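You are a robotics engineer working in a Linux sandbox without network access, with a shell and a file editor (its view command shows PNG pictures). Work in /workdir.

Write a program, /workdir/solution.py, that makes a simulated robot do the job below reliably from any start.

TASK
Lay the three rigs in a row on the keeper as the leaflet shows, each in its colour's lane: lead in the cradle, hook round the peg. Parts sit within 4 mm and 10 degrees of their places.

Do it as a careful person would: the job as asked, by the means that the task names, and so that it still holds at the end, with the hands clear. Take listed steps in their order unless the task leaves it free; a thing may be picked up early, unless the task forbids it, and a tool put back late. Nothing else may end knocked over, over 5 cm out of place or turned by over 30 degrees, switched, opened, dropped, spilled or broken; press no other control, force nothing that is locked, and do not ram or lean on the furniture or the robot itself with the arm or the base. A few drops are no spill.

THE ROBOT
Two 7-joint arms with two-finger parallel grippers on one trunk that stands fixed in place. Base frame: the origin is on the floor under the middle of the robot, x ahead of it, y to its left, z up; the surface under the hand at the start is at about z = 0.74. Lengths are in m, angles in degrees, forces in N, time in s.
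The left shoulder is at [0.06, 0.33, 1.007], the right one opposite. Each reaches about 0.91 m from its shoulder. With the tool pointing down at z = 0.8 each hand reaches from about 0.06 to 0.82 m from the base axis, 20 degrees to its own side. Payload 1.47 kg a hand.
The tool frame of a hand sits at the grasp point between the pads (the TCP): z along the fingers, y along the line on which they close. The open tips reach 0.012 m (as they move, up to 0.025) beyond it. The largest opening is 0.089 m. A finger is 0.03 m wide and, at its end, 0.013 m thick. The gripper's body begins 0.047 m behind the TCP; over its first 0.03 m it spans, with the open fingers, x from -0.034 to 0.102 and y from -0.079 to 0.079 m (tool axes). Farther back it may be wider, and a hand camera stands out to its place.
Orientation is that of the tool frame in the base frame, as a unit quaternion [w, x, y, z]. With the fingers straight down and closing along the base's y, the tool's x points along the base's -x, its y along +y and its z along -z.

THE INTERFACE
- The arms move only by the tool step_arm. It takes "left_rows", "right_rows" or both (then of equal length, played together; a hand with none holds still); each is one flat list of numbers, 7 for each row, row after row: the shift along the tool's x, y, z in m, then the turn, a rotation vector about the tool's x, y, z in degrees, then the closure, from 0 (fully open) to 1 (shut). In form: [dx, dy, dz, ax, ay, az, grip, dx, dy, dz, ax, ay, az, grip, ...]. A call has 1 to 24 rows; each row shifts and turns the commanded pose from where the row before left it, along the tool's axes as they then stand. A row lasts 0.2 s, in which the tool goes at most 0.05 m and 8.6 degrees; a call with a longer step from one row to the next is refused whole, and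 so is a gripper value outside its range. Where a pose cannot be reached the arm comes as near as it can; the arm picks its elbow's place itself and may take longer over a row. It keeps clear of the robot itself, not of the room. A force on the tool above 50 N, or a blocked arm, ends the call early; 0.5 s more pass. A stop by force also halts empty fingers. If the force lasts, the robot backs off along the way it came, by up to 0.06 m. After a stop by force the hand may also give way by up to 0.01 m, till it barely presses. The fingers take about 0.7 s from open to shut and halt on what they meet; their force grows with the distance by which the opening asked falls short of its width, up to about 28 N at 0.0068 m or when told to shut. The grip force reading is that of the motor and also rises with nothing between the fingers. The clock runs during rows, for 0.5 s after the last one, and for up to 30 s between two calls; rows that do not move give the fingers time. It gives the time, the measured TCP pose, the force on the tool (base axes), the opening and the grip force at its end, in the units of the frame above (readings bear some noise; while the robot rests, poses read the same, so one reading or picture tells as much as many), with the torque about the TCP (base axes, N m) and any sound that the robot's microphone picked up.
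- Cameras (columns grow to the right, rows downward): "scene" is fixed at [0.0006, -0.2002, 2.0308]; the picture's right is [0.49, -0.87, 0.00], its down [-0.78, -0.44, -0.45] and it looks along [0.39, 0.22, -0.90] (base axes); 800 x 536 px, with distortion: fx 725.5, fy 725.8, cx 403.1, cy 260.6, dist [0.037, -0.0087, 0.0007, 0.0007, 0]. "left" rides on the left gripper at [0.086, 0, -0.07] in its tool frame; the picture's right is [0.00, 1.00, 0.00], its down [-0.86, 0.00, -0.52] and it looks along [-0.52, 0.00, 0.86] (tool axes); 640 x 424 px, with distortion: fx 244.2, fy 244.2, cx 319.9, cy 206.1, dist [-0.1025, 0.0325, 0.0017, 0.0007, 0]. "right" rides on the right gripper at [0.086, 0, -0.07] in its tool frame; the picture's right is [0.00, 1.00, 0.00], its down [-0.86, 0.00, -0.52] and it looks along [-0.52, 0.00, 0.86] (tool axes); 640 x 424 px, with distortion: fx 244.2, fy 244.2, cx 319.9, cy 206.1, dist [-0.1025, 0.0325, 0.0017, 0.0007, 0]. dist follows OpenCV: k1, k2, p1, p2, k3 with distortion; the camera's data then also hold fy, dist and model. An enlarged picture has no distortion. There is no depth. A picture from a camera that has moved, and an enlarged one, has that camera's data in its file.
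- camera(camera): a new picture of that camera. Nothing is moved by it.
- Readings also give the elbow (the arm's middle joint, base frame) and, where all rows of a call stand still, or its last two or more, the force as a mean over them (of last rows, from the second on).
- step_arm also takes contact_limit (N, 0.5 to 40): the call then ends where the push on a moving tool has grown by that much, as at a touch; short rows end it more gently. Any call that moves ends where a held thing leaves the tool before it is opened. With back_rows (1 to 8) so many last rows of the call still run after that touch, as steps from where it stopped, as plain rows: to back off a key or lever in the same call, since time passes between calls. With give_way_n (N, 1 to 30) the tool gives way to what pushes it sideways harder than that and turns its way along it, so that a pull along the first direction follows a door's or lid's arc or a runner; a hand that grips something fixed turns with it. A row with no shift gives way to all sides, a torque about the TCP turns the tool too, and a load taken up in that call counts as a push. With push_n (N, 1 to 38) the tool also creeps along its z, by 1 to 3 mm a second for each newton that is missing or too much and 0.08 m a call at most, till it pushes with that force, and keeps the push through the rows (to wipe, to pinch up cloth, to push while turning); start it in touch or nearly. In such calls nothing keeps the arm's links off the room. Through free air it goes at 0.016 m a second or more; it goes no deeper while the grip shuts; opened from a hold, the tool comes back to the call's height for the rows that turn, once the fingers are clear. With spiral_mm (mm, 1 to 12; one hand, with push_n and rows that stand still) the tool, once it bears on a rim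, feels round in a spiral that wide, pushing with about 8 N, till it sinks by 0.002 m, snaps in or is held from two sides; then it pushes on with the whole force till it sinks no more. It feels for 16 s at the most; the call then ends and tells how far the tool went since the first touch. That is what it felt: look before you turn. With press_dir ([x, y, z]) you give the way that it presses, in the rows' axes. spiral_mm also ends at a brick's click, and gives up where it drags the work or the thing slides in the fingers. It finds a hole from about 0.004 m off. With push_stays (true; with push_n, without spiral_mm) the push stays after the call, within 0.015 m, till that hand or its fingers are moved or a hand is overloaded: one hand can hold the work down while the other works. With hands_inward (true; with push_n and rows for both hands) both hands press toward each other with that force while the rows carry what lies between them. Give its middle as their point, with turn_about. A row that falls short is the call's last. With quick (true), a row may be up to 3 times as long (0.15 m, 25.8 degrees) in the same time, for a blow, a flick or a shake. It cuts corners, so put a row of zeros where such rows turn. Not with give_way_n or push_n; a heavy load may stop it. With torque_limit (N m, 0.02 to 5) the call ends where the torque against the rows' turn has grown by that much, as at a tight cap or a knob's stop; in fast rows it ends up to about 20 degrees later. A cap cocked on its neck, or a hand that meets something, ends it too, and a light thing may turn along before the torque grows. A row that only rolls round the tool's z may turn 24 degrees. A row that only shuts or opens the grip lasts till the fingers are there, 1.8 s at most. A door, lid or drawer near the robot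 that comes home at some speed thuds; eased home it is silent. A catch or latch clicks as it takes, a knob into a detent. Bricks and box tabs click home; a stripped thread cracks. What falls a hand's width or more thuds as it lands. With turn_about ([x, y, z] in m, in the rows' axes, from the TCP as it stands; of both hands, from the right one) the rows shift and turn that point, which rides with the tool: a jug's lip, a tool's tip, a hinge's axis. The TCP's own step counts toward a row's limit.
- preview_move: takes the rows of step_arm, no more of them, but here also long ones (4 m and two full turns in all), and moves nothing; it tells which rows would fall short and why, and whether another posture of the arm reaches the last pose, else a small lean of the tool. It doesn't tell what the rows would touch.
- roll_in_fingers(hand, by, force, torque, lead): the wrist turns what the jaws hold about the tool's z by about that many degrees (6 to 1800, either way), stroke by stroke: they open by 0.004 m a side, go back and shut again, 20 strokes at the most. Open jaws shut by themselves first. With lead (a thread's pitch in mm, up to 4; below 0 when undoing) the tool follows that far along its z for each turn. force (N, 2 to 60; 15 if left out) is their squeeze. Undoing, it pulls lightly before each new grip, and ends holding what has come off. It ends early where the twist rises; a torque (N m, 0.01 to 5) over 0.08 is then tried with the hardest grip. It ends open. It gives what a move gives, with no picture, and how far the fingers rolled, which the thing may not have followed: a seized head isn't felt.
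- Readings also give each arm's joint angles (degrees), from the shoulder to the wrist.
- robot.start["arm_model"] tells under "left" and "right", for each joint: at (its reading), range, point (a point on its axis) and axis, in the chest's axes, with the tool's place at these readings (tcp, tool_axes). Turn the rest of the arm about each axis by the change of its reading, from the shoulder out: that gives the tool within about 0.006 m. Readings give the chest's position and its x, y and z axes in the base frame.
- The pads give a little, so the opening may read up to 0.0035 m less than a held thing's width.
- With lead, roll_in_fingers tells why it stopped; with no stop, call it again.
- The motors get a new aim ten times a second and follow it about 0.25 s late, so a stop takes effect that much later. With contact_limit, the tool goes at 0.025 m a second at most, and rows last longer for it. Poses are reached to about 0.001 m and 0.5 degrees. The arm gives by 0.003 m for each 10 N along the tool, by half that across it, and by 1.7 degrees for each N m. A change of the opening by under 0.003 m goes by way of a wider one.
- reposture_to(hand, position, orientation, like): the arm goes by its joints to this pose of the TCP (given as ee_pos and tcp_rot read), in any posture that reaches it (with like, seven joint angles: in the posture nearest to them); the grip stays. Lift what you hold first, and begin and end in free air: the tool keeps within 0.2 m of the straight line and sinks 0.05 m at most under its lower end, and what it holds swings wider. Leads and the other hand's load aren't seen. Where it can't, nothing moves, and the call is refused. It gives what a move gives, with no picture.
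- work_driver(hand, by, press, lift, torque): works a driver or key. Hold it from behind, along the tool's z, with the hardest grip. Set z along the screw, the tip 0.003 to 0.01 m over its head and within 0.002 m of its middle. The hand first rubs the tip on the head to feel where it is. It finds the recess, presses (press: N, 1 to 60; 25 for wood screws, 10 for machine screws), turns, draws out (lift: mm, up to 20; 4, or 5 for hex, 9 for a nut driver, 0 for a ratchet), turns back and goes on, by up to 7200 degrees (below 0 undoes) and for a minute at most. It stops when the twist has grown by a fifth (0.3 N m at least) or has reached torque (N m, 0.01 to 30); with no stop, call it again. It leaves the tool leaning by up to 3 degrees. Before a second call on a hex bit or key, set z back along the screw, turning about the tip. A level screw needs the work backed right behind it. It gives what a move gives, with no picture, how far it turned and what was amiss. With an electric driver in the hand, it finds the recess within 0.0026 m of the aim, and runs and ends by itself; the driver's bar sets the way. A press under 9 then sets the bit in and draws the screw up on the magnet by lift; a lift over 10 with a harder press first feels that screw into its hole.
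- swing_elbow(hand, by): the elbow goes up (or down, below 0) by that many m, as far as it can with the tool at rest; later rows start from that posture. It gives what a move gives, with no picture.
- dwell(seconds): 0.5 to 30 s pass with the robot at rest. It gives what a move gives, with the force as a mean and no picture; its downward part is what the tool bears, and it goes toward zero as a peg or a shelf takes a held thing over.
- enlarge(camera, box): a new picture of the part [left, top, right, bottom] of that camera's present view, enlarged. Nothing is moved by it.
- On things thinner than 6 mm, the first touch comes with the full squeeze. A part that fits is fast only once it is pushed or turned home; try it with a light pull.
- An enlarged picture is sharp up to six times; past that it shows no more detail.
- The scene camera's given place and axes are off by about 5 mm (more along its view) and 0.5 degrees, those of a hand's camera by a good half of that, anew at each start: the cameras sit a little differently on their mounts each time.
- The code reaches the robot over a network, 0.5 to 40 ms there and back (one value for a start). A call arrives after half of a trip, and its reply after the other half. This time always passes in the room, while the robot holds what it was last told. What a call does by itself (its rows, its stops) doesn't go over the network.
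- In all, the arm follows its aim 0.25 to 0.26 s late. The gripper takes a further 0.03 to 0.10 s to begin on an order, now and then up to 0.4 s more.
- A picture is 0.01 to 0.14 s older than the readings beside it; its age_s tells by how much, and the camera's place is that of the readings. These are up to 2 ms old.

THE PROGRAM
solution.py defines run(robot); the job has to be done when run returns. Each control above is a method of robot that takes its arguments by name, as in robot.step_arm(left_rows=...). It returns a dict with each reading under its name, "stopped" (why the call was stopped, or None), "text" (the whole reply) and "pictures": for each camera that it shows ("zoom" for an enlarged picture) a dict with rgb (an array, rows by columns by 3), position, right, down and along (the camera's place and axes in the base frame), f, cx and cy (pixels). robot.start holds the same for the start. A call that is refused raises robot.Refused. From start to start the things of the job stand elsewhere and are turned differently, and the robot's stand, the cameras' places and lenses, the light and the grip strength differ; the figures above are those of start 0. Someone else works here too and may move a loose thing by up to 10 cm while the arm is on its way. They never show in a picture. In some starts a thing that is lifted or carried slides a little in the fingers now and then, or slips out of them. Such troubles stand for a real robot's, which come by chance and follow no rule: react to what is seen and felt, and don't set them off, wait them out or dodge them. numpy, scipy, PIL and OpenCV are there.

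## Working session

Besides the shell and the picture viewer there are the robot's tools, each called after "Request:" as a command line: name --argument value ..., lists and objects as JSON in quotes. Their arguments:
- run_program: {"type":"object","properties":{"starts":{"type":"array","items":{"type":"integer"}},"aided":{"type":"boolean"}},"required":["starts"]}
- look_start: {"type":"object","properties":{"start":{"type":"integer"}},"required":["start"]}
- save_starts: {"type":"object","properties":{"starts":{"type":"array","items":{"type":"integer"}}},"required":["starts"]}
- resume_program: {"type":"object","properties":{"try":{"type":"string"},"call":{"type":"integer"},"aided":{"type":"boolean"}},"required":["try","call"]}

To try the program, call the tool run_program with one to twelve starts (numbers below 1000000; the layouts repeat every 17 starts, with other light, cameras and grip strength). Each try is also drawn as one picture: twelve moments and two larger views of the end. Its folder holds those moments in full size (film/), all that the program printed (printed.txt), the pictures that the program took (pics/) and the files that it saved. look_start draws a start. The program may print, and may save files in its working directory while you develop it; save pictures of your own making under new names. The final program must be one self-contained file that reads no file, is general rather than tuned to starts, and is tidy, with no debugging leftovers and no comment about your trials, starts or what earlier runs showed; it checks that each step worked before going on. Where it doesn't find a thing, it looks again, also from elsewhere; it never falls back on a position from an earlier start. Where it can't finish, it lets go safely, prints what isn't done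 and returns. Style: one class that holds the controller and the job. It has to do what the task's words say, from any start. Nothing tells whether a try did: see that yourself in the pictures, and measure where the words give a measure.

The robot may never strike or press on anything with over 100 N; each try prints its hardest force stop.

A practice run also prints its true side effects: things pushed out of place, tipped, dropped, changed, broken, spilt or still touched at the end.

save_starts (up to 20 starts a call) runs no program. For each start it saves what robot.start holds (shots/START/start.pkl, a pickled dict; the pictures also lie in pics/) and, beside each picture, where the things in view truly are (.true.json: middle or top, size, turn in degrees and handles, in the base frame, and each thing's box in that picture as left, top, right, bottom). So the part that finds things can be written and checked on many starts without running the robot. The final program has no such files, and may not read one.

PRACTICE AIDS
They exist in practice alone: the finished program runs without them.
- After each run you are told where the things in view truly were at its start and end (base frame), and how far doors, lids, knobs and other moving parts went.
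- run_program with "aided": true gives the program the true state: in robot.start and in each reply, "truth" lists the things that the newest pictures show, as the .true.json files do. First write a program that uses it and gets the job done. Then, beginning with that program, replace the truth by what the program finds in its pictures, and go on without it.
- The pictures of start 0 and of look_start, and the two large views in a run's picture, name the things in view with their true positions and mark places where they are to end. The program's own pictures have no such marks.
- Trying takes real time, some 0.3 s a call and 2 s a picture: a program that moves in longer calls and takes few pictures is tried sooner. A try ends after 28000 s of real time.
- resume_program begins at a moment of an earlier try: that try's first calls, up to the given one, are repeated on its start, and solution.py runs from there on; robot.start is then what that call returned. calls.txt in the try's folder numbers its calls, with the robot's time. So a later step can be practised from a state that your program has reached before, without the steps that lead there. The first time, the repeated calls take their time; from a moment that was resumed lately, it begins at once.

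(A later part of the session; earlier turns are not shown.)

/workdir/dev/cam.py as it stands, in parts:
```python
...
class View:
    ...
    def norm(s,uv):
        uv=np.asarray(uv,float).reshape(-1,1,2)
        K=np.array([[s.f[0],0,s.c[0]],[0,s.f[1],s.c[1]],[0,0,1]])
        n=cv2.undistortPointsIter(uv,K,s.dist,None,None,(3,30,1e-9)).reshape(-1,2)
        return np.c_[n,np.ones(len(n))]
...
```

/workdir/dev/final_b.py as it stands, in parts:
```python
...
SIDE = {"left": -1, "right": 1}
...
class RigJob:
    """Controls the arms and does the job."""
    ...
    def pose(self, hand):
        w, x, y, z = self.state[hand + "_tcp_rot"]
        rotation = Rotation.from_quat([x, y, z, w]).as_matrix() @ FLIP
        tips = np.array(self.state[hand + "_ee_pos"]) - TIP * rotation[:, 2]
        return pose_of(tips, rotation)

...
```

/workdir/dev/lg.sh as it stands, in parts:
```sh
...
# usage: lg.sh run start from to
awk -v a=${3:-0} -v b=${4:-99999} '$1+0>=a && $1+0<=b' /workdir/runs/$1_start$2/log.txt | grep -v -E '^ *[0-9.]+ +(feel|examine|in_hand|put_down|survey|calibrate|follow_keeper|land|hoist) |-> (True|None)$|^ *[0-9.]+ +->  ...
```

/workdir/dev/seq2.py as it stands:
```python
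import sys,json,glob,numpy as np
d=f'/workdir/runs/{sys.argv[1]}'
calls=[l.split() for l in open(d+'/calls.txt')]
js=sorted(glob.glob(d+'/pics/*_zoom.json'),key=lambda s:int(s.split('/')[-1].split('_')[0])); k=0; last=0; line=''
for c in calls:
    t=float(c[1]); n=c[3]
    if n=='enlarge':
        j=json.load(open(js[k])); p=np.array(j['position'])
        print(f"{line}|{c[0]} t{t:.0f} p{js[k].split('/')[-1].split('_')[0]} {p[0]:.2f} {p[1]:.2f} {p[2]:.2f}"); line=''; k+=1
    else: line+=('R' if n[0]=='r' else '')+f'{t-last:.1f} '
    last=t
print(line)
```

View /tmp/a.png

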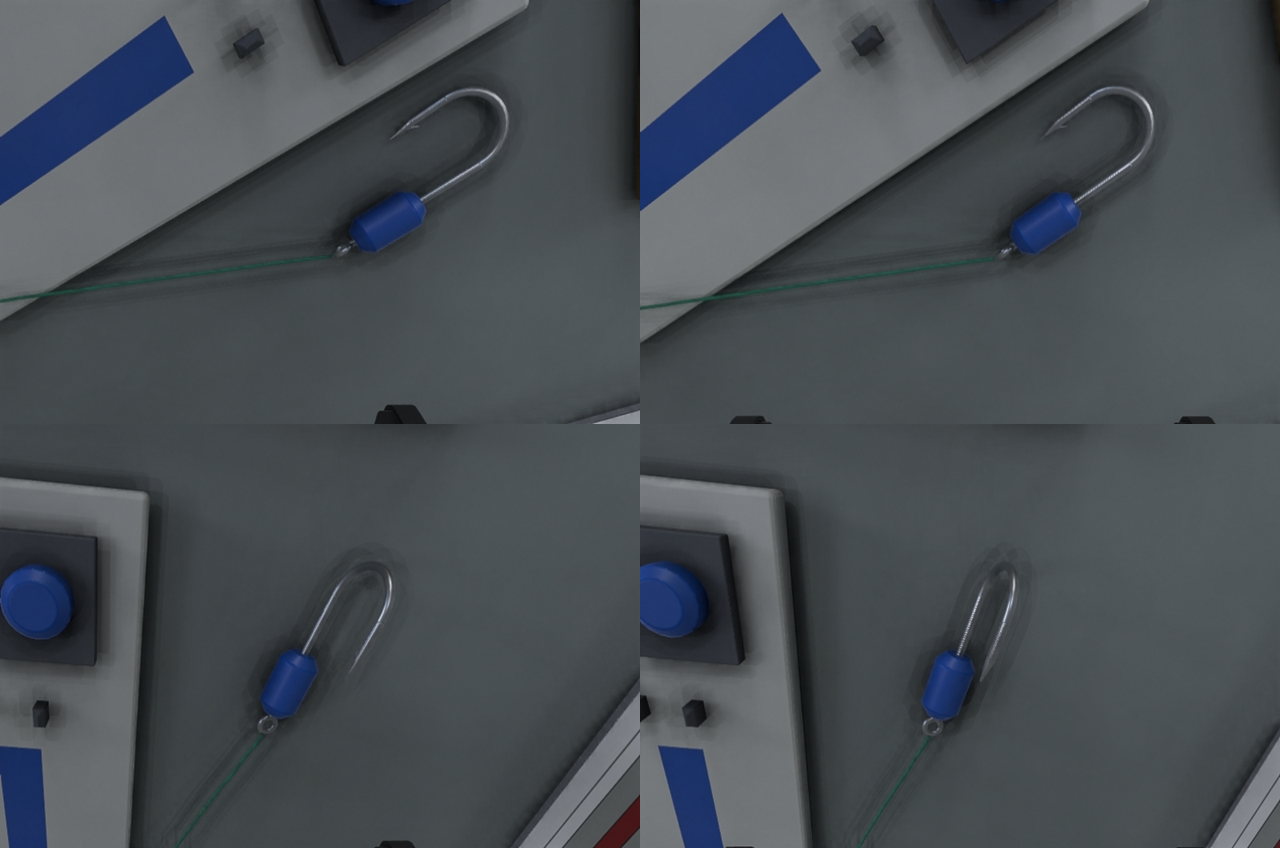

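```bash
cd /workdir; ls -d runs/*/log.txt | wc -l; grep -h " follow \| reposture " runs/0[2-4]*/log.txt | sed -E 's/^ *[0-9.]+ +//' | awk '{ $1="";$2=""; print }' | sed -E 's/\[.*//; s/[0-9.]+/N/g' | sort | uniq -c | sort -rn | head -20
python3 - <<'E'
import glob,re,numpy as np
for f in sorted(glob.glob('/workdir/runs/0[2-4]*/log.txt')):
    L=open(f).read().split('\n')
    for i,l in enumerate(L):
        m=re.search(r' F \[([^\]]*)\]',l)
        if m:
            F=np.array([float(x) for x in m.group(1).replace(',',' ').split()])
            if np.linalg.norm(F)>14:
                ctx=[x.split()[1] for x in L[max(0,i-6):i] if len(x.split())>1]
                print(f.split('/')[-2],l.strip()[:170],ctx[-3:])
E
```

```text
175
   3785   the force on the tool 
   1410   None 
     64   the held thing (DROP) 
     63   the held thing left th 
     25   the arm was blocked; t 
      6   the arm was blocked (f 
025_start21 667.4    follow right None [0.5379 -0.3978 0.9203 -99.1 -3.3 1.2] off [-3.2 13.9 -8.3] F [-8.3, 23.2, -10.2] w 0.014 J3 12.6 cr 0.060 ['->', 'layout', 'hoist']
031_start51 156.6       follow right None [0.4384 0.1265 0.7927 89.7 -0.3 -1.0] off [ 3.8  4.3 14.7] F [-0.1, -0.4, 19.8] w 0.0 J3 -4.5 cr 0.000 ['->', 'drag', 'rub']
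031_start60 393.9    follow right None [0.4891 0.1180 0.7903 -116.5 2.1 8.2] off [ 5.9  8.3 19.5] F [0.3, 1.8, 22.1] w 0.0235 J3 -6.0 cr 0.000 ['fit', '->', 'pick']
038_start326 1166.8     follow right None [0.6145 -0.3646 0.7845 39.7 -1.0 -0.7] off [11.6  1.2 21.2] F [4.1, 1.2, 24.8] w 0.0184 J3 -14.7 cr 0.031 ['RING', 'shift', 'put_down']
```

```bash
cd /workdir; grep -c "arm was blocked" runs/0[2-4]*/log.txt | grep -v ":0"; echo; grep -n -B7 -A6 "^ *156.6 .*follow" runs/031_start51/log.txt | cut -c1-210; echo; grep -n -B7 -A6 "^ *393.9 .*follow" runs/031_start60/log.txt | cut -c1-210; echo;  grep -n -B12 -A8 "^ *1166.8 .*follow" runs/038_start326/log.txt | cut -c1-210
```

```text
runs/021_start3/log.txt:1
runs/022_start10/log.txt:1
runs/022_start6/log.txt:1
runs/022_start8/log.txt:26
runs/025_start21/log.txt:2
runs/027_start38/log.txt:1
runs/034_start108/log.txt:1
runs/039_start8/log.txt:2

56- 142.1   tease right red [0.4432 0.1109 0.7773 123.2 13.1 174.3]
57- 147.2    pick right red lead [0.4419 0.1203 0.7540 90.0 0.0 0.0] 0.011
58- 150.2     follow right the force on the tool  [0.4414 0.1203 0.7621 89.8 -0.1 0.1] off [-0.5  0.1 19.1] F [-0.1, -0.3, 0.2] w 0.0327 J3 -4.7 cr 0.000
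59- 150.2     feel right
60- 152.8      -> [ 0.965  -0.2624 -0.    ]
61- 155.1     drag right lead [0.4419 0.1203 0.7540 90.0 0.0 0.0] [ 0.965  -0.2624 -0.    ]
62- 155.1      rub right lead [0.4419 0.1203 0.7540 90.0 0.0 0.0] [ 0.0289 -0.0079 -0.    ] 90.0
63: 156.6       follow right None [0.4384 0.1265 0.7927 89.7 -0.3 -1.0] off [ 3.8  4.3 14.7] F [-0.1, -0.4, 19.8] w 0.0 J3 -4.5 cr 0.000
64- 157.7       follow right the force on the tool  [0.4389 0.1271 0.7934 89.7 -0.3 -1.1] off [ 4.2  4.9 35.4] F [-0.3, -0.4, 1.9] w 0.0 J3 -4.4 cr 0.000
65- 159.2       -> None
66- 159.2      -> [0.4622 0.1148 0.7540 90.0 0.0 0.0]
67- 159.2     -> None None
68- 159.2    -> None
69- 159.2   -> False

106- 370.5  survey red
107- 379.7   -> {'hook': '[0.4853 0.1090 0.7565 234.6 1.9 7.0]', 'lead': '[0.4997 0.1138 0.7802 208.6 0.8 1.4]'}
108- 379.7  fetch red hook
109- 379.7   examine right red hook
110- 391.8    fit [39, 40] red hook [0.4847 0.1086 0.7559 231.9 0.5 14.6] m0.15 w1.00 TRUE [0.4855 0.1081 0.754 ] -128 t14
111- 391.8    -> [0.4847 0.1086 0.7559 231.9 0.5 14.6]
112- 391.8   pick right red hook [0.4847 0.1086 0.7559 231.9 0.5 14.6] 0.005
113: 393.9    follow right None [0.4891 0.1180 0.7903 -116.5 2.1 8.2] off [ 5.9  8.3 19.5] F [0.3, 1.8, 22.1] w 0.0235 J3 -6.0 cr 0.000
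114- 395.0    follow right the force on the tool  [0.4893 0.1178 0.7907 -116.5 2.5 8.6] off [ 4.1  9.5 39.8] F [-0.6, -0.2, 1.6] w 0.023 J3 -6.4 cr 0.000
115- 395.0    feel right
116- 395.7     follow right None [0.4908 0.1190 0.7906 -116.5 2.6 8.5] off [1.5 1.1 2.4] F [-0.6, -0.3, 4.5] w 0.023 J3 -6.3 cr 0.000
117- 397.6     -> [-0.9801  0.1987 -0.    ]
118- 399.8    drag right hook [0.4847 0.1086 0.7559 231.9 0.5 14.6] [-0.9801  0.1987 -0.    ]
119- 399.8     rub right hook [0.4847 0.1086 0.7559 231.9 0.5 14.6] [-0.0294  0.006  -0.    ] 231.89204197019103

449-1132.4    -> [0.6058 -0.1515 0.7455 48.0 3.1 -44.5]
450-1132.4   examine right yellow lead
451-1145.6    fit [110, 111] yellow lead [0.5963 -0.3841 0.7472 147.4 -0.8 1.8] m0.15 w1.00 TRUE [ 0.594 -0.382  0.748] 148 t120
452-1145.6    -> [0.5963 -0.3841 0.7472 147.4 -0.8 1.8]
453-1145.6   pick right yellow lead [0.5963 -0.3841 0.7472 147.4 -0.8 1.8] 0.004
454-1152.6    -> [-0.0006 0.0000 0.0044 0.0 -0.6 -0.2] None
455-1154.3   in_hand right yellow lead [-0.0006 0.0000 0.0044 0.0 -0.6 -0.2]
456-1155.3    fit [112] yellow lead [0.5957 -0.3850 0.7869 146.2 -2.5 1.5] m0.44 w1.00 TRUE [ 0.593 -0.383  0.788] 147 t120
457-1155.3    -> [-0.0009 0.0000 0.0042 0.0 -2.3 -0.3]
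458-1156.4   RING 113 60 TRUE [ 0.593 -0.383  0.788] 147 t120
459-1156.4   shift right yellow lead [-0.0006 0.0000 0.0044 0.0 -0.6 -0.2] [0.6025 -0.3661 0.7478 39.7 0.0 0.0]
460-1165.4    put_down right yellow lead [-0.0006 0.0000 0.0044 0.0 -0.6 -0.2] [0.6025 -0.3661 0.7478 39.7 0.0 0.0]
461:1166.8     follow right None [0.6145 -0.3646 0.7845 39.7 -1.0 -0.7] off [11.6  1.2 21.2] F [4.1, 1.2, 24.8] w 0.0184 J3 -14.7 cr 0.031
462-1167.9     follow right the force on the tool  [0.6158 -0.3652 0.7834 39.8 -1.2 -1.0] off [12.8  0.5 52.1] F [1.2, -0.1, 1.2] w 0.0184 J3 -14.5 cr 0.031
463-1172.3     -> None
464-1172.3    -> None
465-1172.3   -> True
466-1172.3  fetch yellow hook
467-1172.3   examine right yellow hook
468-1182.1    fit [114, 115] yellow hook [0.6080 -0.1495 0.7458 46.3 -1.3 -56.5] minf w0.04 TRUE [ 0.6044 -0.2084  0.745 ] 70 t14
469-1182.1    fit [114, 115] yellow hook [0.6036 -0.2105 0.7453 71.3 2.3 12.2] m0.32 w1.00 TRUE [ 0.6044 -0.2084  0.745 ] 70 t14
```

```bash
cd /workdir; cat > dev/p13_force.py <<'E'


# ================= development only =================
import sys as _sys
_log = open("log.txt", "w")
_moved = RigJob.moved
_count = [0]
def _moved2(self, reply):
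    before = self.state
    r = _moved(self, reply); _count[0] += 1
    F = {h: np.array(reply[h + "_contact_force"]) for h in SIDE}
    f, stack = _sys._getframe(1), []
    while f is not None and len(stack) < 9:
        stack.append(f"{f.f_code.co_name}:{f.f_lineno}"); f = f.f_back
    hand = _sys._getframe(1).f_locals.get("hand", "right")
    print(_count[0], f"{reply['clock']:.1f}", hand, np.round(self.pose(hand), 3).tolist(), "F", F[hand].tolist(),
          "T", reply[hand + "_ft_torque"], "w", reply[hand + "_width"], "|", " ".join(stack[:7]), "|", reply["stopped"], file=_log, flush=True)
    s = reply["stopped"] or ""
    if max(np.linalg.norm(x) for x in F.values()) > 16 or "50 N" in s or "blocked" in s:
        print("HIGH", _count[0], f"{reply['clock']:.1f}", hand, F[hand], s[:150], stack[:6])
        print(reply["text"], file=_log, flush=True)
        self.robot.camera(camera=hand); self.robot.camera(camera="scene")
    return r
RigJob.moved = _moved2
E
cat dev/mk.sh; cat dev/final_b.py dev/p13_force.py > solution.py; python3 -c "import ast;ast.parse(open('/workdir/solution.py').read())"; grep -h "force on the tool" -r runs/*/printed.txt | cut -c1-260 | head -5
```

```text
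#!/bin/sh
cd /workdir; cat dev/p1_vision.py dev/p2_job.py $* > solution.py; python3 -m py_compile solution.py
stopped stopped in row 19 (right hand): the force on the tool changed by as much as was asked; the commanded pose now lies on the row's line, as far along as the tool got
stopped stopped in row 17 (right hand): the force on the tool changed by as much as was asked; the commanded pose now lies on the row's line, as far along as the tool got
stopped stopped in row 20 (right hand): the force on the tool changed by as much as was asked; the commanded pose now lies on the row's line, as far along as the tool got
stopped stopped in row 5 (right hand): the force on the tool changed by as much as was asked; the commanded pose now lies on the row's line, as far along as the tool got
stopped stopped in row 23 (right hand): the force on the tool changed by as much as was asked; the commanded pose now lies on the row's line, as far along as the tool got
```

```bash
cd /workdir; python3 - <<'E'
p='dev/p13_force.py'; s=open(p).read()
s=s.replace('''or "50 N" in s or "blocked" in s:''','''or (s and "as was asked" not in s and "left the tool" not in s):''')
open(p,'w').write(s)
E
cat dev/final_b.py dev/p13_force.py > solution.py; python3 -m py_compile solution.py && echo ok
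```

```text
ok
```

Request:
run_program --starts '[241,219,226,3,15,20,32,37]' --aided true

```text
start 241: the program ran to its end; ended at 1343 s after 950 calls; force stops 0; side effects: none; picture: runs/045_start241/film.png
truly, at the start (base frame, m): red beaded hook middle [0.622, 0.248, 0.753], turned -145.0 degrees; red lead weight middle [0.668, 0.096, 0.748], turned -60.0 degrees; yellow beaded hook middle [0.328, 0.077, 0.745], turned -132.0 degrees; yellow lead weight middle [0.467, 0.038, 0.757], turned 24.0 degrees; blue beaded hook middle [0.392, 0.073, 0.754], turned -169.0 degrees; blue lead weight middle [0.407, 0.037, 0.758], turned 93.0 degrees; rig keeper middle [0.46, -0.28, 0.753], turned -90.0 degrees; blue rig braid middle [0.421, 0.071, 0.751]; rig parts board middle [0.506, 0.083, 0.747], turned -95.0 degrees; red rig braid middle [0.628, 0.176, 0.75]; yellow rig braid middle [0.375, 0.064, 0.748]
truly, at the end (base frame, m): red beaded hook middle [0.408, -0.164, 0.759], turned -90.0 degrees; red lead weight middle [0.397, -0.397, 0.76], turned -90.0 degrees; yellow beaded hook middle [0.463, -0.164, 0.759], turned -90.0 degrees; yellow lead weight middle [0.452, -0.397, 0.76], turned -90.0 degrees; blue beaded hook middle [0.518, -0.164, 0.759], turned -89.0 degrees; blue lead weight middle [0.509, -0.397, 0.76], turned -90.0 degrees

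start 219: the program ran to its end; ended at 1293 s after 928 calls; force stops 0; side effects: none; picture: runs/045_start219/film.png
truly, at the start (base frame, m): red beaded hook middle [0.676, 0.145, 0.745], turned -180.0 degrees; red lead weight middle [0.65, 0.019, 0.757], turned -20.0 degrees; yellow beaded hook middle [0.31, 0.218, 0.745], turned 73.0 degrees; yellow lead weight middle [0.345, 0.064, 0.749], turned -163.0 degrees; blue beaded hook middle [0.426, 0.276, 0.75], turned -58.0 degrees; blue lead weight middle [0.342, 0.144, 0.748], turned 92.0 degrees; blue rig braid middle [0.416, 0.162, 0.75]; yellow rig braid middle [0.347, 0.149, 0.741]; rig keeper middle [0.46, -0.28, 0.753], turned -90.0 degrees; rig parts board middle [0.505, 0.115, 0.747], turned -85.0 degrees; red rig braid middle [0.601, 0.088, 0.75]; rig leaflet middle [0.798, -0.19, 0.873], turned -91.0 degrees
truly, at the end (base frame, m): red beaded hook middle [0.408, -0.164, 0.759], turned -90.0 degrees; red lead weight middle [0.397, -0.396, 0.76], turned -91.0 degrees; yellow beaded hook middle [0.463, -0.163, 0.759], turned -90.0 degrees; yellow lead weight middle [0.452, -0.397, 0.76], turned -92.0 degrees; blue beaded hook middle [0.518, -0.163, 0.759], turned -90.0 degrees; blue lead weight middle [0.507, -0.396, 0.76], turned -93.0 degrees

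start 226: the program ran to its end; ended at 1093 s after 846 calls; force stops 0; side effects: none; picture: runs/045_start226/film.png
truly, at the start (base frame, m): red beaded hook middle [0.378, 0.147, 0.754], turned 139.0 degrees; red lead weight middle [0.451, 0.034, 0.757], turned 177.0 degrees; yellow beaded hook middle [0.349, 0.243, 0.745], turned 1.0 degrees; yellow lead weight middle [0.526, 0.133, 0.748], turned -119.0 degrees; blue beaded hook middle [0.287, 0.153, 0.754], turned 73.0 degrees; blue lead weight middle [0.354, 0.017, 0.758], turned 129.0 degrees; yellow rig braid middle [0.466, 0.207, 0.743]; red rig braid middle [0.409, 0.095, 0.75]; rig parts board middle [0.339, 0.065, 0.747], turned -89.0 degrees; rig leaflet middle [0.722, -0.116, 0.873], turned -98.0 degrees; blue rig braid middle [0.334, 0.088, 0.75]; rig keeper middle [0.36, -0.33, 0.753], turned -90.0 degrees
truly, at the end (base frame, m): red beaded hook middle [0.308, -0.214, 0.759], turned -90.0 degrees; red lead weight middle [0.299, -0.447, 0.76], turned -90.0 degrees; yellow beaded hook middle [0.363, -0.214, 0.759], turned -90.0 degrees; yellow lead weight middle [0.354, -0.446, 0.76], turned -91.0 degrees; blue beaded hook middle [0.418, -0.214, 0.759], turned -90.0 degrees; blue lead weight middle [0.408, -0.447, 0.76], turned -92.0 degrees
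A part has slipped from the fingers.
A part has slipped from the fingers.
A part has slipped from the fingers.

start 3: the program ran to its end; ended at 1559 s after 1121 calls; force stops 0; side effects: none; picture: runs/045_start3/film.png
truly, at the start (base frame, m): red beaded hook middle [0.622, 0.249, 0.753], turned -145.0 degrees; red lead weight middle [0.668, 0.096, 0.748], turned -60.0 degrees; yellow beaded hook middle [0.328, 0.077, 0.745], turned -132.0 degrees; yellow lead weight middle [0.467, 0.038, 0.757], turned 24.0 degrees; blue beaded hook middle [0.392, 0.073, 0.754], turned -169.0 degrees; blue lead weight middle [0.407, 0.037, 0.758], turned 93.0 degrees; rig keeper middle [0.46, -0.28, 0.753], turned -90.0 degrees; blue rig braid middle [0.421, 0.071, 0.751]; yellow rig braid middle [0.374, 0.064, 0.748]; rig parts board middle [0.506, 0.083, 0.747], turned -95.0 degrees; rig leaflet middle [0.834, -0.081, 0.873], turned -96.0 degrees; red rig braid middle [0.627, 0.176, 0.75]
truly, at the end (base frame, m): red beaded hook middle [0.408, -0.164, 0.759], turned -90.0 degrees; red lead weight middle [0.398, -0.397, 0.76], turned -90.0 degrees; yellow beaded hook middle [0.463, -0.164, 0.759], turned -90.0 degrees; yellow lead weight middle [0.453, -0.397, 0.76], turned -88.0 degrees; blue beaded hook middle [0.518, -0.164, 0.759], turned -90.0 degrees; blue lead weight middle [0.508, -0.397, 0.76], turned -90.0 degrees
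A part has slipped from the fingers.

start 15: the program ran to its end; ended at 1404 s after 960 calls; force stops 0; side effects: none; picture: runs/045_start15/film.png
truly, at the start (base frame, m): red beaded hook middle [0.676, 0.145, 0.745], turned -180.0 degrees; red lead weight middle [0.651, 0.019, 0.757], turned -20.0 degrees; yellow beaded hook middle [0.31, 0.218, 0.745], turned 73.0 degrees; yellow lead weight middle [0.345, 0.064, 0.749], turned -163.0 degrees; blue beaded hook middle [0.427, 0.276, 0.75], turned -58.0 degrees; blue lead weight middle [0.342, 0.144, 0.748], turned 92.0 degrees; blue rig braid middle [0.416, 0.162, 0.75]; yellow rig braid middle [0.347, 0.149, 0.741]; rig parts board middle [0.505, 0.115, 0.747], turned -85.0 degrees; rig keeper middle [0.46, -0.28, 0.753], turned -90.0 degrees; red rig braid middle [0.601, 0.088, 0.75]
truly, at the end (base frame, m): red beaded hook middle [0.408, -0.164, 0.759], turned -89.0 degrees; red lead weight middle [0.399, -0.398, 0.76], turned -90.0 degrees; yellow beaded hook middle [0.463, -0.164, 0.759], turned -90.0 degrees; yellow lead weight middle [0.453, -0.397, 0.76], turned -90.0 degrees; blue beaded hook middle [0.518, -0.164, 0.759], turned -89.0 degrees; blue lead weight middle [0.508, -0.397, 0.76], turned -91.0 degrees

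start 20: the program ran to its end; ended at 1143 s after 810 calls; force stops 0; side effects: none; picture: runs/045_start20/film.png
truly, at the start (base frame, m): red beaded hook middle [0.622, 0.248, 0.753], turned -145.0 degrees; red lead weight middle [0.668, 0.096, 0.748], turned -60.0 degrees; yellow beaded hook middle [0.328, 0.077, 0.745], turned -132.0 degrees; yellow lead weight middle [0.467, 0.038, 0.757], turned 24.0 degrees; blue beaded hook middle [0.392, 0.073, 0.754], turned -169.0 degrees; blue lead weight middle [0.407, 0.037, 0.758], turned 93.0 degrees; rig keeper middle [0.46, -0.28, 0.753], turned -90.0 degrees; blue rig braid middle [0.421, 0.071, 0.751]; yellow rig braid middle [0.375, 0.064, 0.748]; rig parts board middle [0.506, 0.083, 0.747], turned -95.0 degrees; red rig braid middle [0.628, 0.176, 0.75]; rig leaflet middle [0.834, -0.081, 0.873], turned -96.0 degrees
truly, at the end (base frame, m): red beaded hook middle [0.408, -0.165, 0.759], turned -89.0 degrees; red lead weight middle [0.397, -0.397, 0.76], turned -90.0 degrees; yellow beaded hook middle [0.463, -0.164, 0.759], turned -90.0 degrees; yellow lead weight middle [0.452, -0.397, 0.76], turned -90.0 degrees; blue beaded hook middle [0.518, -0.165, 0.759], turned -90.0 degrees; blue lead weight middle [0.509, -0.397, 0.76], turned -90.0 degrees

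start 32: the program ran to its end; ended at 1084 s after 779 calls; force stops 0; side effects: none; picture: runs/045_start32/film.png
truly, at the start (base frame, m): red beaded hook middle [0.676, 0.145, 0.745], turned -180.0 degrees; red lead weight middle [0.651, 0.019, 0.757], turned -20.0 degrees; yellow beaded hook middle [0.31, 0.218, 0.745], turned 73.0 degrees; yellow lead weight middle [0.345, 0.064, 0.749], turned -163.0 degrees; blue beaded hook middle [0.427, 0.276, 0.75], turned -58.0 degrees; blue lead weight middle [0.342, 0.144, 0.748], turned 92.0 degrees; blue rig braid middle [0.416, 0.162, 0.75]; rig keeper middle [0.46, -0.28, 0.753], turned -90.0 degrees; yellow rig braid middle [0.347, 0.149, 0.741]; rig parts board middle [0.505, 0.115, 0.747], turned -85.0 degrees; red rig braid middle [0.601, 0.088, 0.75]; rig leaflet middle [0.798, -0.191, 0.873], turned -91.0 degrees
truly, at the end (base frame, m): red beaded hook middle [0.408, -0.164, 0.759], turned -89.0 degrees; red lead weight middle [0.398, -0.397, 0.76], turned -91.0 degrees; yellow beaded hook middle [0.463, -0.164, 0.759], turned -89.0 degrees; yellow lead weight middle [0.453, -0.397, 0.76], turned -92.0 degrees; blue beaded hook middle [0.518, -0.164, 0.759], turned -89.0 degrees; blue lead weight middle [0.509, -0.397, 0.76], turned -90.0 degrees
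A part has slipped from the fingers.
A part has slipped from the fingers.
A part has slipped from the fingers.

start 37: the program ran to its end; ended at 1592 s after 1094 calls; force stops 0; side effects: none; picture: runs/045_start37/film.png
truly, at the start (base frame, m): red beaded hook middle [0.622, 0.248, 0.753], turned -145.0 degrees; red lead weight middle [0.668, 0.096, 0.748], turned -60.0 degrees; yellow beaded hook middle [0.328, 0.077, 0.745], turned -132.0 degrees; yellow lead weight middle [0.467, 0.038, 0.757], turned 24.0 degrees; blue beaded hook middle [0.392, 0.073, 0.754], turned -169.0 degrees; blue lead weight middle [0.407, 0.037, 0.758], turned 93.0 degrees; blue rig braid middle [0.421, 0.071, 0.751]; yellow rig braid middle [0.375, 0.064, 0.748]; rig keeper middle [0.46, -0.28, 0.753], turned -90.0 degrees; rig parts board middle [0.506, 0.083, 0.747], turned -95.0 degrees; red rig braid middle [0.628, 0.176, 0.75]; rig leaflet middle [0.834, -0.081, 0.873], turned -96.0 degrees
truly, at the end (base frame, m): red beaded hook middle [0.408, -0.164, 0.759], turned -90.0 degrees; red lead weight middle [0.398, -0.397, 0.76], turned -90.0 degrees; yellow beaded hook middle [0.463, -0.164, 0.759], turned -89.0 degrees; yellow lead weight middle [0.453, -0.398, 0.76], turned -91.0 degrees; blue beaded hook middle [0.518, -0.164, 0.759], turned -90.0 degrees; blue lead weight middle [0.507, -0.397, 0.76], turned -90.0 degrees
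```

```bash
cd /workdir; cp dev/final_b.py solution.py; python3 - <<'E'
import glob,re,numpy as np,collections
rows=[]
for f in sorted(glob.glob('/workdir/runs/045_*/log.txt')):
    for l in open(f):
        m=re.search(r' F \[([^\]]*)\]',l)
        if m:
            F=np.array([float(x) for x in m.group(1).split(',')])
            rows.append((np.linalg.norm(F),f.split('/')[-2],l.strip()))
rows.sort(reverse=True)
for r in rows[:25]: print(f"{r[0]:.1f}",r[1][4:],r[2][:260])
print(collections.Counter(re.sub(r'\d+','N',r[2].split('|')[-1])[:110] for r in rows))
E
```

```text
7.1 start37 405 720.3 right [0.497, -0.206, 0.763, 163.387, -3.992, 6.846] F [-1.4, -0.4, 7.0] T [0.16, 0.01, 0.04] w 0.0227 | follow:849 feel:1040 pick:1062 seat_hook:1359 step:1472 lay:1522 work:1531 | None
6.9 start219 688 1153.7 right [0.635, -0.187, 0.753, 163.092, 0.034, 0.227] F [-3.0, -0.4, 6.2] T [0.0, 0.12, 0.0] w 0.0003 | follow:849 rub:1105 roll_over:1136 seat_hook:1357 step:1472 lay:1522 work:1531 | None
6.8 start219 529 887.5 right [0.566, -0.251, 0.754, -84.811, -0.147, 6.812] F [-2.4, -1.2, 6.3] T [0.01, 0.14, 0.01] w 0.023 | follow:849 feel:1043 pick:1062 fetch:1284 step:1475 lay:1522 work:1531 | None
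6.8 start37 406 721.4 right [0.497, -0.205, 0.763, 163.387, -3.992, 6.846] F [-1.2, 0.6, 6.7] T [0.14, 0.05, 0.06] w 0.0227 | wait:852 feel:1041 pick:1062 seat_hook:1359 step:1472 lay:1522 work:1531 | None
6.5 start219 527 885.7 right [0.566, -0.251, 0.754, -84.806, -0.069, 6.897] F [-2.4, -0.6, 6.0] T [-0.01, 0.13, -0.02] w 0.023 | follow:849 feel:1040 pick:1062 fetch:1284 step:1475 lay:1522 work:1531 | None
6.4 start219 166 304.2 right [0.508, -0.261, 0.765, -9.175, -0.009, -0.114] F [-2.3, -0.2, 6.0] T [0.03, 0.06, -0.01] w 0.0 | follow:849 rub:1105 roll_over:1136 seat_hook:1357 step:1472 lay:1522 work:1531 | None
6.4 start3 238 407.9 right [0.479, -0.213, 0.765, 162.619, 0.515, -0.427] F [1.6, 0.1, 6.2] T [0.04, -0.09, -0.03] w 0.0002 | follow:849 rub:1105 drag:1113 pick:1076 seat_hook:1359 step:1472 lay:1522 | None
6.3 start219 530 888.2 right [0.566, -0.251, 0.754, -84.811, -0.147, 6.812] F [-2.5, -0.8, 5.7] T [0.01, 0.14, -0.01] w 0.023 | wait:852 release:1082 pick:1072 fetch:1284 step:1475 lay:1522 work:1531 | None
6.3 start219 730 1218.4 right [0.512, -0.175, 0.765, 89.838, 0.162, -0.0] F [-3.3, -1.5, 5.1] T [-0.01, 0.11, -0.05] w 0.0 | follow:849 rub:1105 nudge:1418 lay:1524 work:1531 run:1539 run:1554 | None
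5.8 start219 436 743.0 right [0.353, 0.081, 0.751, 72.502, 0.42, 6.991] F [-1.0, -2.7, 5.0] T [-0.05, -0.06, -0.05] w 0.0221 | follow:849 feel:1040 pick:1062 fetch:1284 step:1475 lay:1522 work:1531 | None
5.8 start219 528 886.8 right [0.566, -0.251, 0.754, -84.811, -0.147, 6.812] F [-1.9, -0.6, 5.4] T [-0.01, 0.19, 0.02] w 0.023 | wait:852 feel:1041 pick:1062 fetch:1284 step:1475 lay:1522 work:1531 | None
5.6 start37 323 577.8 right [0.491, -0.209, 0.765, 143.738, 1.015, 7.151] F [0.6, 0.2, 5.6] T [-0.04, 0.07, -0.01] w 0.0012 | wait:852 pick:1067 seat_hook:1359 step:1472 lay:1522 work:1531 run:1539 | None
5.6 start37 322 576.9 right [0.49, -0.209, 0.765, 143.738, 1.015, 7.151] F [0.5, -1.4, 5.4] T [0.0, 0.04, 0.02] w 0.0012 | wait:852 set_opening:856 pick:1066 seat_hook:1359 step:1472 lay:1522 work:1531 | None
5.6 start219 452 763.1 right [0.357, 0.08, 0.752, 79.955, 0.597, 6.786] F [-1.1, -0.9, 5.4] T [0.02, -0.05, -0.03] w 0.0231 | follow:849 feel:1043 pick:1062 fetch:1284 step:1475 lay:1522 work:1531 | None
5.6 start219 453 763.8 right [0.357, 0.08, 0.752, 79.957, 0.611, 6.947] F [-0.4, -0.8, 5.5] T [0.04, -0.13, -0.02] w 0.0231 | wait:852 release:1082 pick:1072 fetch:1284 step:1475 lay:1522 work:1531 | None
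5.5 start37 384 684.2 right [0.491, -0.223, 0.765, 166.673, 0.188, -0.368] F [0.2, 3.6, 4.1] T [0.06, 0.01, -0.01] w 0.0001 | follow:849 rub:1105 drag:1113 pick:1076 seat_hook:1359 step:1472 lay:1522 | None
5.4 start219 407 702.0 right [0.361, 0.073, 0.752, 81.624, -1.433, 7.095] F [-0.8, -1.5, 5.1] T [-0.16, -0.11, 0.0] w 0.0228 | follow:849 feel:1040 pick:1062 fetch:1284 step:1475 lay:1522 work:1531 | None
5.4 start219 677 1133.7 right [0.635, -0.182, 0.753, 178.854, -0.117, -0.228] F [0.0, -2.6, 4.7] T [-0.08, 0.09, 0.01] w 0.0001 | follow:849 rub:1105 roll_over:1136 seat_hook:1357 step:1472 lay:1522 work:1531 | None
5.4 start37 377 672.6 right [0.496, -0.202, 0.763, 166.688, -3.133, 6.834] F [-2.3, 1.2, 4.7] T [0.08, 0.04, 0.04] w 0.0225 | follow:849 feel:1040 pick:1062 seat_hook:1359 step:1472 lay:1522 work:1531 | None
5.3 start219 437 744.2 right [0.353, 0.081, 0.751, 72.502, 0.42, 6.991] F [-0.5, -2.8, 4.5] T [-0.03, -0.05, -0.04] w 0.0221 | wait:852 feel:1041 pick:1062 fetch:1284 step:1475 lay:1522 work:1531 | None
5.3 start15 276 499.7 right [0.399, -0.176, 0.765, 90.324, 0.243, 0.082] F [-2.3, -1.3, 4.6] T [0.04, 0.05, -0.01] w 0.0 | follow:849 rub:1105 nudge:1418 lay:1524 work:1531 run:1539 run:1554 | None
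5.3 start37 378 673.7 right [0.496, -0.202, 0.763, 166.688, -3.133, 6.834] F [-2.3, 0.6, 4.7] T [0.12, 0.05, 0.05] w 0.0225 | wait:852 feel:1041 pick:1062 seat_hook:1359 step:1472 lay:1522 work:1531 | None
5.3 start37 531 929.2 right [0.402, -0.176, 0.765, 90.0, 0.162, 0.0] F [-1.1, 0.7, 5.1] T [-0.04, 0.06, -0.02] w 0.0002 | follow:849 rub:1105 nudge:1418 lay:1524 work:1531 run:1539 run:1554 | None
5.2 start226 592 940.8 right [0.409, -0.452, 0.767, 90.486, 0.892, -0.077] F [-1.6, -0.2, 4.9] T [0.09, 0.03, 0.0] w 0.0003 | follow:849 rub:1105 nudge:1418 step:1470 lay:1522 work:1531 run:1539 | None
5.0 start3 221 380.8 right [0.496, -0.197, 0.765, 62.104, 0.098, 0.059] F [-1.0, 0.2, 4.9] T [-0.04, 0.06, 0.01] w 0.0 | follow:849 rub:1105 roll_over:1136 seat_hook:1357 step:1472 lay:1522 work:1531 | None
Counter({' None': 6016, ' stopped in row N (right hand): the force on the tool changed by as much as was asked; the commanded pose now ': 248, ' stopped in row N (left hand): the force on the tool changed by as much as was asked; the commanded pose now l': 29, ' stopped in row N (right hand): the held thing left the tool; the commanded pose is now the measured one': 7})
```

```bash
cd /workdir; for r in 027_start38 034_start108 039_start8; do echo "== $r"; grep -n -B6 -A3 "arm was blocked" runs/$r/log.txt | cut -c1-200; done; echo; grep -n "reposture.*the force on the tool" runs/0[2-4]*/log.txt | cut -c1-220 | head
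```

```text
== 027_start38
196- 407.5    follow right the force on the tool  [0.3807 -0.2509 0.7588 79.7 4.7 -22.1] off [ 0.8 -0.4  8. ] F [0.1, -0.7, 1.1] w 0.0136 J3 2.7 cr 0.045
197- 411.8    follow right None [0.3648 -0.2444 0.8006 80.1 4.7 -22.2] off [ 0.2 -0.1 -0.2] F [-0.6, -0.7, -0.5] w 0.0216 J3 -1.7 cr 0.071
198- 411.8    -> None
199- 411.8   -> False
200- 411.8  seat_hook red
201- 411.8   examine right red hook
202: 413.9    follow right the arm was blocked (f [0.3651 -0.2446 0.8274 80.0 4.8 -22.2] off [  0.3  -0.2 -56.6] F [-0.5, 0.1, 0.5] w 0.0888 J3 0.8 cr 0.081
203- 420.1    fit [39, 40] red hook [0.3786 -0.2482 0.7578 79.2 0.3 -135.3] m0.30 w0.95 TRUE [ 0.3783 -0.2481  0.765 ] 80 t135
204- 420.1    -> [0.3786 -0.2482 0.7578 79.2 0.3 -135.3]
205- 420.1   roll_over right [0.3786 -0.2482 0.7578 79.2 0.3 -135.3]
== 034_start108
215- 542.6    fit [65, 66] yellow hook [0.3543 -0.1758 0.7598 86.4 -9.4 12.1] m0.18 w0.91 TRUE [ 0.3532 -0.1755  0.761 ] 86 t14
216- 545.0    follow right None [0.3227 -0.2068 0.9689 89.8 -0.2 0.1] off [-2.  -0.4  0.6] F [-0.4, -0.4, 0.2] w 0.0889 J3 10.9 cr 0.062
217- 546.8    follow right None [0.3551 -0.2756 0.9666 90.0 -25.6 0.2] off [ 1.1  2.1 -1.7] F [-0.9, -0.7, 0.6] w 0.0889 J3 -17.1 cr 0.088
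218- 547.7    follow_keeper .
219- 547.7     keeper 67 [0.3537 -0.2800 0.7514 -0.2 0.0 0.0] [ 1.3  1.  -1.8] [-0.03 -0.19  0.19] 0.16 [0.36, -0.28, 0.753]
220- 547.7     -> .
221: 550.0    follow right the arm was blocked (f [0.3562 -0.2666 0.9689 89.9 -25.9 -0.2] off [  1.3 -19.7   2.6] F [0.2, 0.0, -0.1] w 0.0889 J3 -13.0 cr 0.077
222- 556.0    fit [68, 69] yellow hook [0.3539 -0.1754 0.7605 86.4 -10.8 12.2] m0.16 w0.95 TRUE [ 0.3532 -0.1755  0.761 ] 86 t14
223- 560.2    follow right None [0.3531 -0.2767 0.9694 89.6 -26.0 0.3] off [-1.   0.9  1.1] F [-0.8, 0.0, 0.7] w 0.0889 J3 -16.7 cr 0.085
224- 561.1    follow_keeper .
== 039_start8
244- 744.2   fit [70, 71] red hook [0.6184 -0.1622 0.7440 111.3 9.3 276.8] m0.47 w0.39 TRUE [ 0.6173 -0.16    0.745 ] 104 t14
245- 744.2   fit [70, 71] red hook [0.6181 -0.1614 0.7464 104.9 -3.2 19.9] m0.12 w0.95 TRUE [ 0.6173 -0.16    0.745 ] 104 t14
246- 744.2   -> [0.6181 -0.1614 0.7464 104.9 -3.2 19.9]
247- 744.2  STATE 20 105
248- 763.3  follow right None [0.6261 -0.1616 0.7686 -177.5 -0.2 -0.0] off [-0.5 -0.4 -0.7] F [0.7, -0.8, 0.4] w 0.0 J3 46.9 cr 0.079
249- 765.8  follow right the force on the tool  [0.6275 -0.1611 0.7529 -177.6 0.2 0.0] off [0.9 0.1 3.6] F [-0.4, 0.3, 0.4] w 0.0 J3 45.6 cr 0.079
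250: 769.4  follow right the arm was blocked (f [0.5942 -0.1604 0.7538 -176.8 0.4 -0.3] off [-1.4  9.2  0.9] F [-0.3, 0.6, -0.7] w 0.0 J3 47.4 cr 0.087
251- 771.0  follow right None [0.5938 -0.1621 0.7980 -176.9 0.3 -0.2] off [-0.4 -1.7 -0.8] F [0.1, 0.1, -0.9] w 0.0 J3 51.0 cr 0.087
252: 771.0  ROLL 2 20 -125 | stopped in row 14 (right hand): the arm was blocked (forearm on something outside); the commanded pose is now the measured one | None
253- 771.0  examine right red hook
254- 780.7   fit [72, 73] red hook [0.6067 -0.1631 0.7486 109.3 -13.3 -113.0] m0.30 w0.23 TRUE [ 0.6066 -0.1624  0.756 ] 104 t75
255- 780.7   fit [72, 73] red hook [0.6075 -0.1638 0.7461 103.5 -2.9 -78.1] m0.16 w0.50 TRUE [ 0.6066 -0.1624  0.756 ] 104 t75
```

```bash
cd /workdir; python3 - <<'E'
import cv2,numpy as np,glob
def last(d,n):
    return sorted(glob.glob(f'runs/{d}/pics/*_zoom.png'),key=lambda s:int(s.split('/')[-1].split('_')[0]))[-n:]
for f in last('044_start227',16): print(f)
fs=[f for f in last('044_start227',16)]
ims=[cv2.resize(cv2.imread(f),(400,265)) for f in fs]
cv2.imwrite('/tmp/a.png',np.vstack([np.hstack(ims[i:i+4]) for i in range(0,16,4)]))
E
python3 dev/seq2.py 044_start226 | awk -F'|' '{print $2}' | awk '$6>0.94 && $6<1.11' | tr '\n' ';'
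```

```text
runs/044_start227/pics/665_zoom.png
runs/044_start227/pics/672_zoom.png
runs/044_start227/pics/675_zoom.png
runs/044_start227/pics/681_zoom.png
runs/044_start227/pics/684_zoom.png
runs/044_start227/pics/691_zoom.png
runs/044_start227/pics/694_zoom.png
runs/044_start227/pics/700_zoom.png
runs/044_start227/pics/703_zoom.png
runs/044_start227/pics/709_zoom.png
runs/044_start227/pics/712_zoom.png
runs/044_start227/pics/718_zoom.png
runs/044_start227/pics/721_zoom.png
runs/044_start227/pics/727_zoom.png
runs/044_start227/pics/731_zoom.png
runs/044_start227/pics/734_zoom.png
10 t12 p012 0.35 -0.29 1.09;13 t14 p015 0.35 -0.22 0.96;17 t19 p020 0.40 -0.33 1.05;21 t24 p025 0.35 -0.44 0.96;25 t28 p029 0.35 -0.35 1.02;173 t229 p202 0.35 -0.22 0.96;177 t234 p206 0.35 -0.29 1.09;180 t237 p209 0.35 -0.22 0.96;184 t242 p214 0.40 -0.33 1.05;188 t246 p218 0.35 -0.44 0.96;192 t250 p222 0.35 -0.35 1.02;
```

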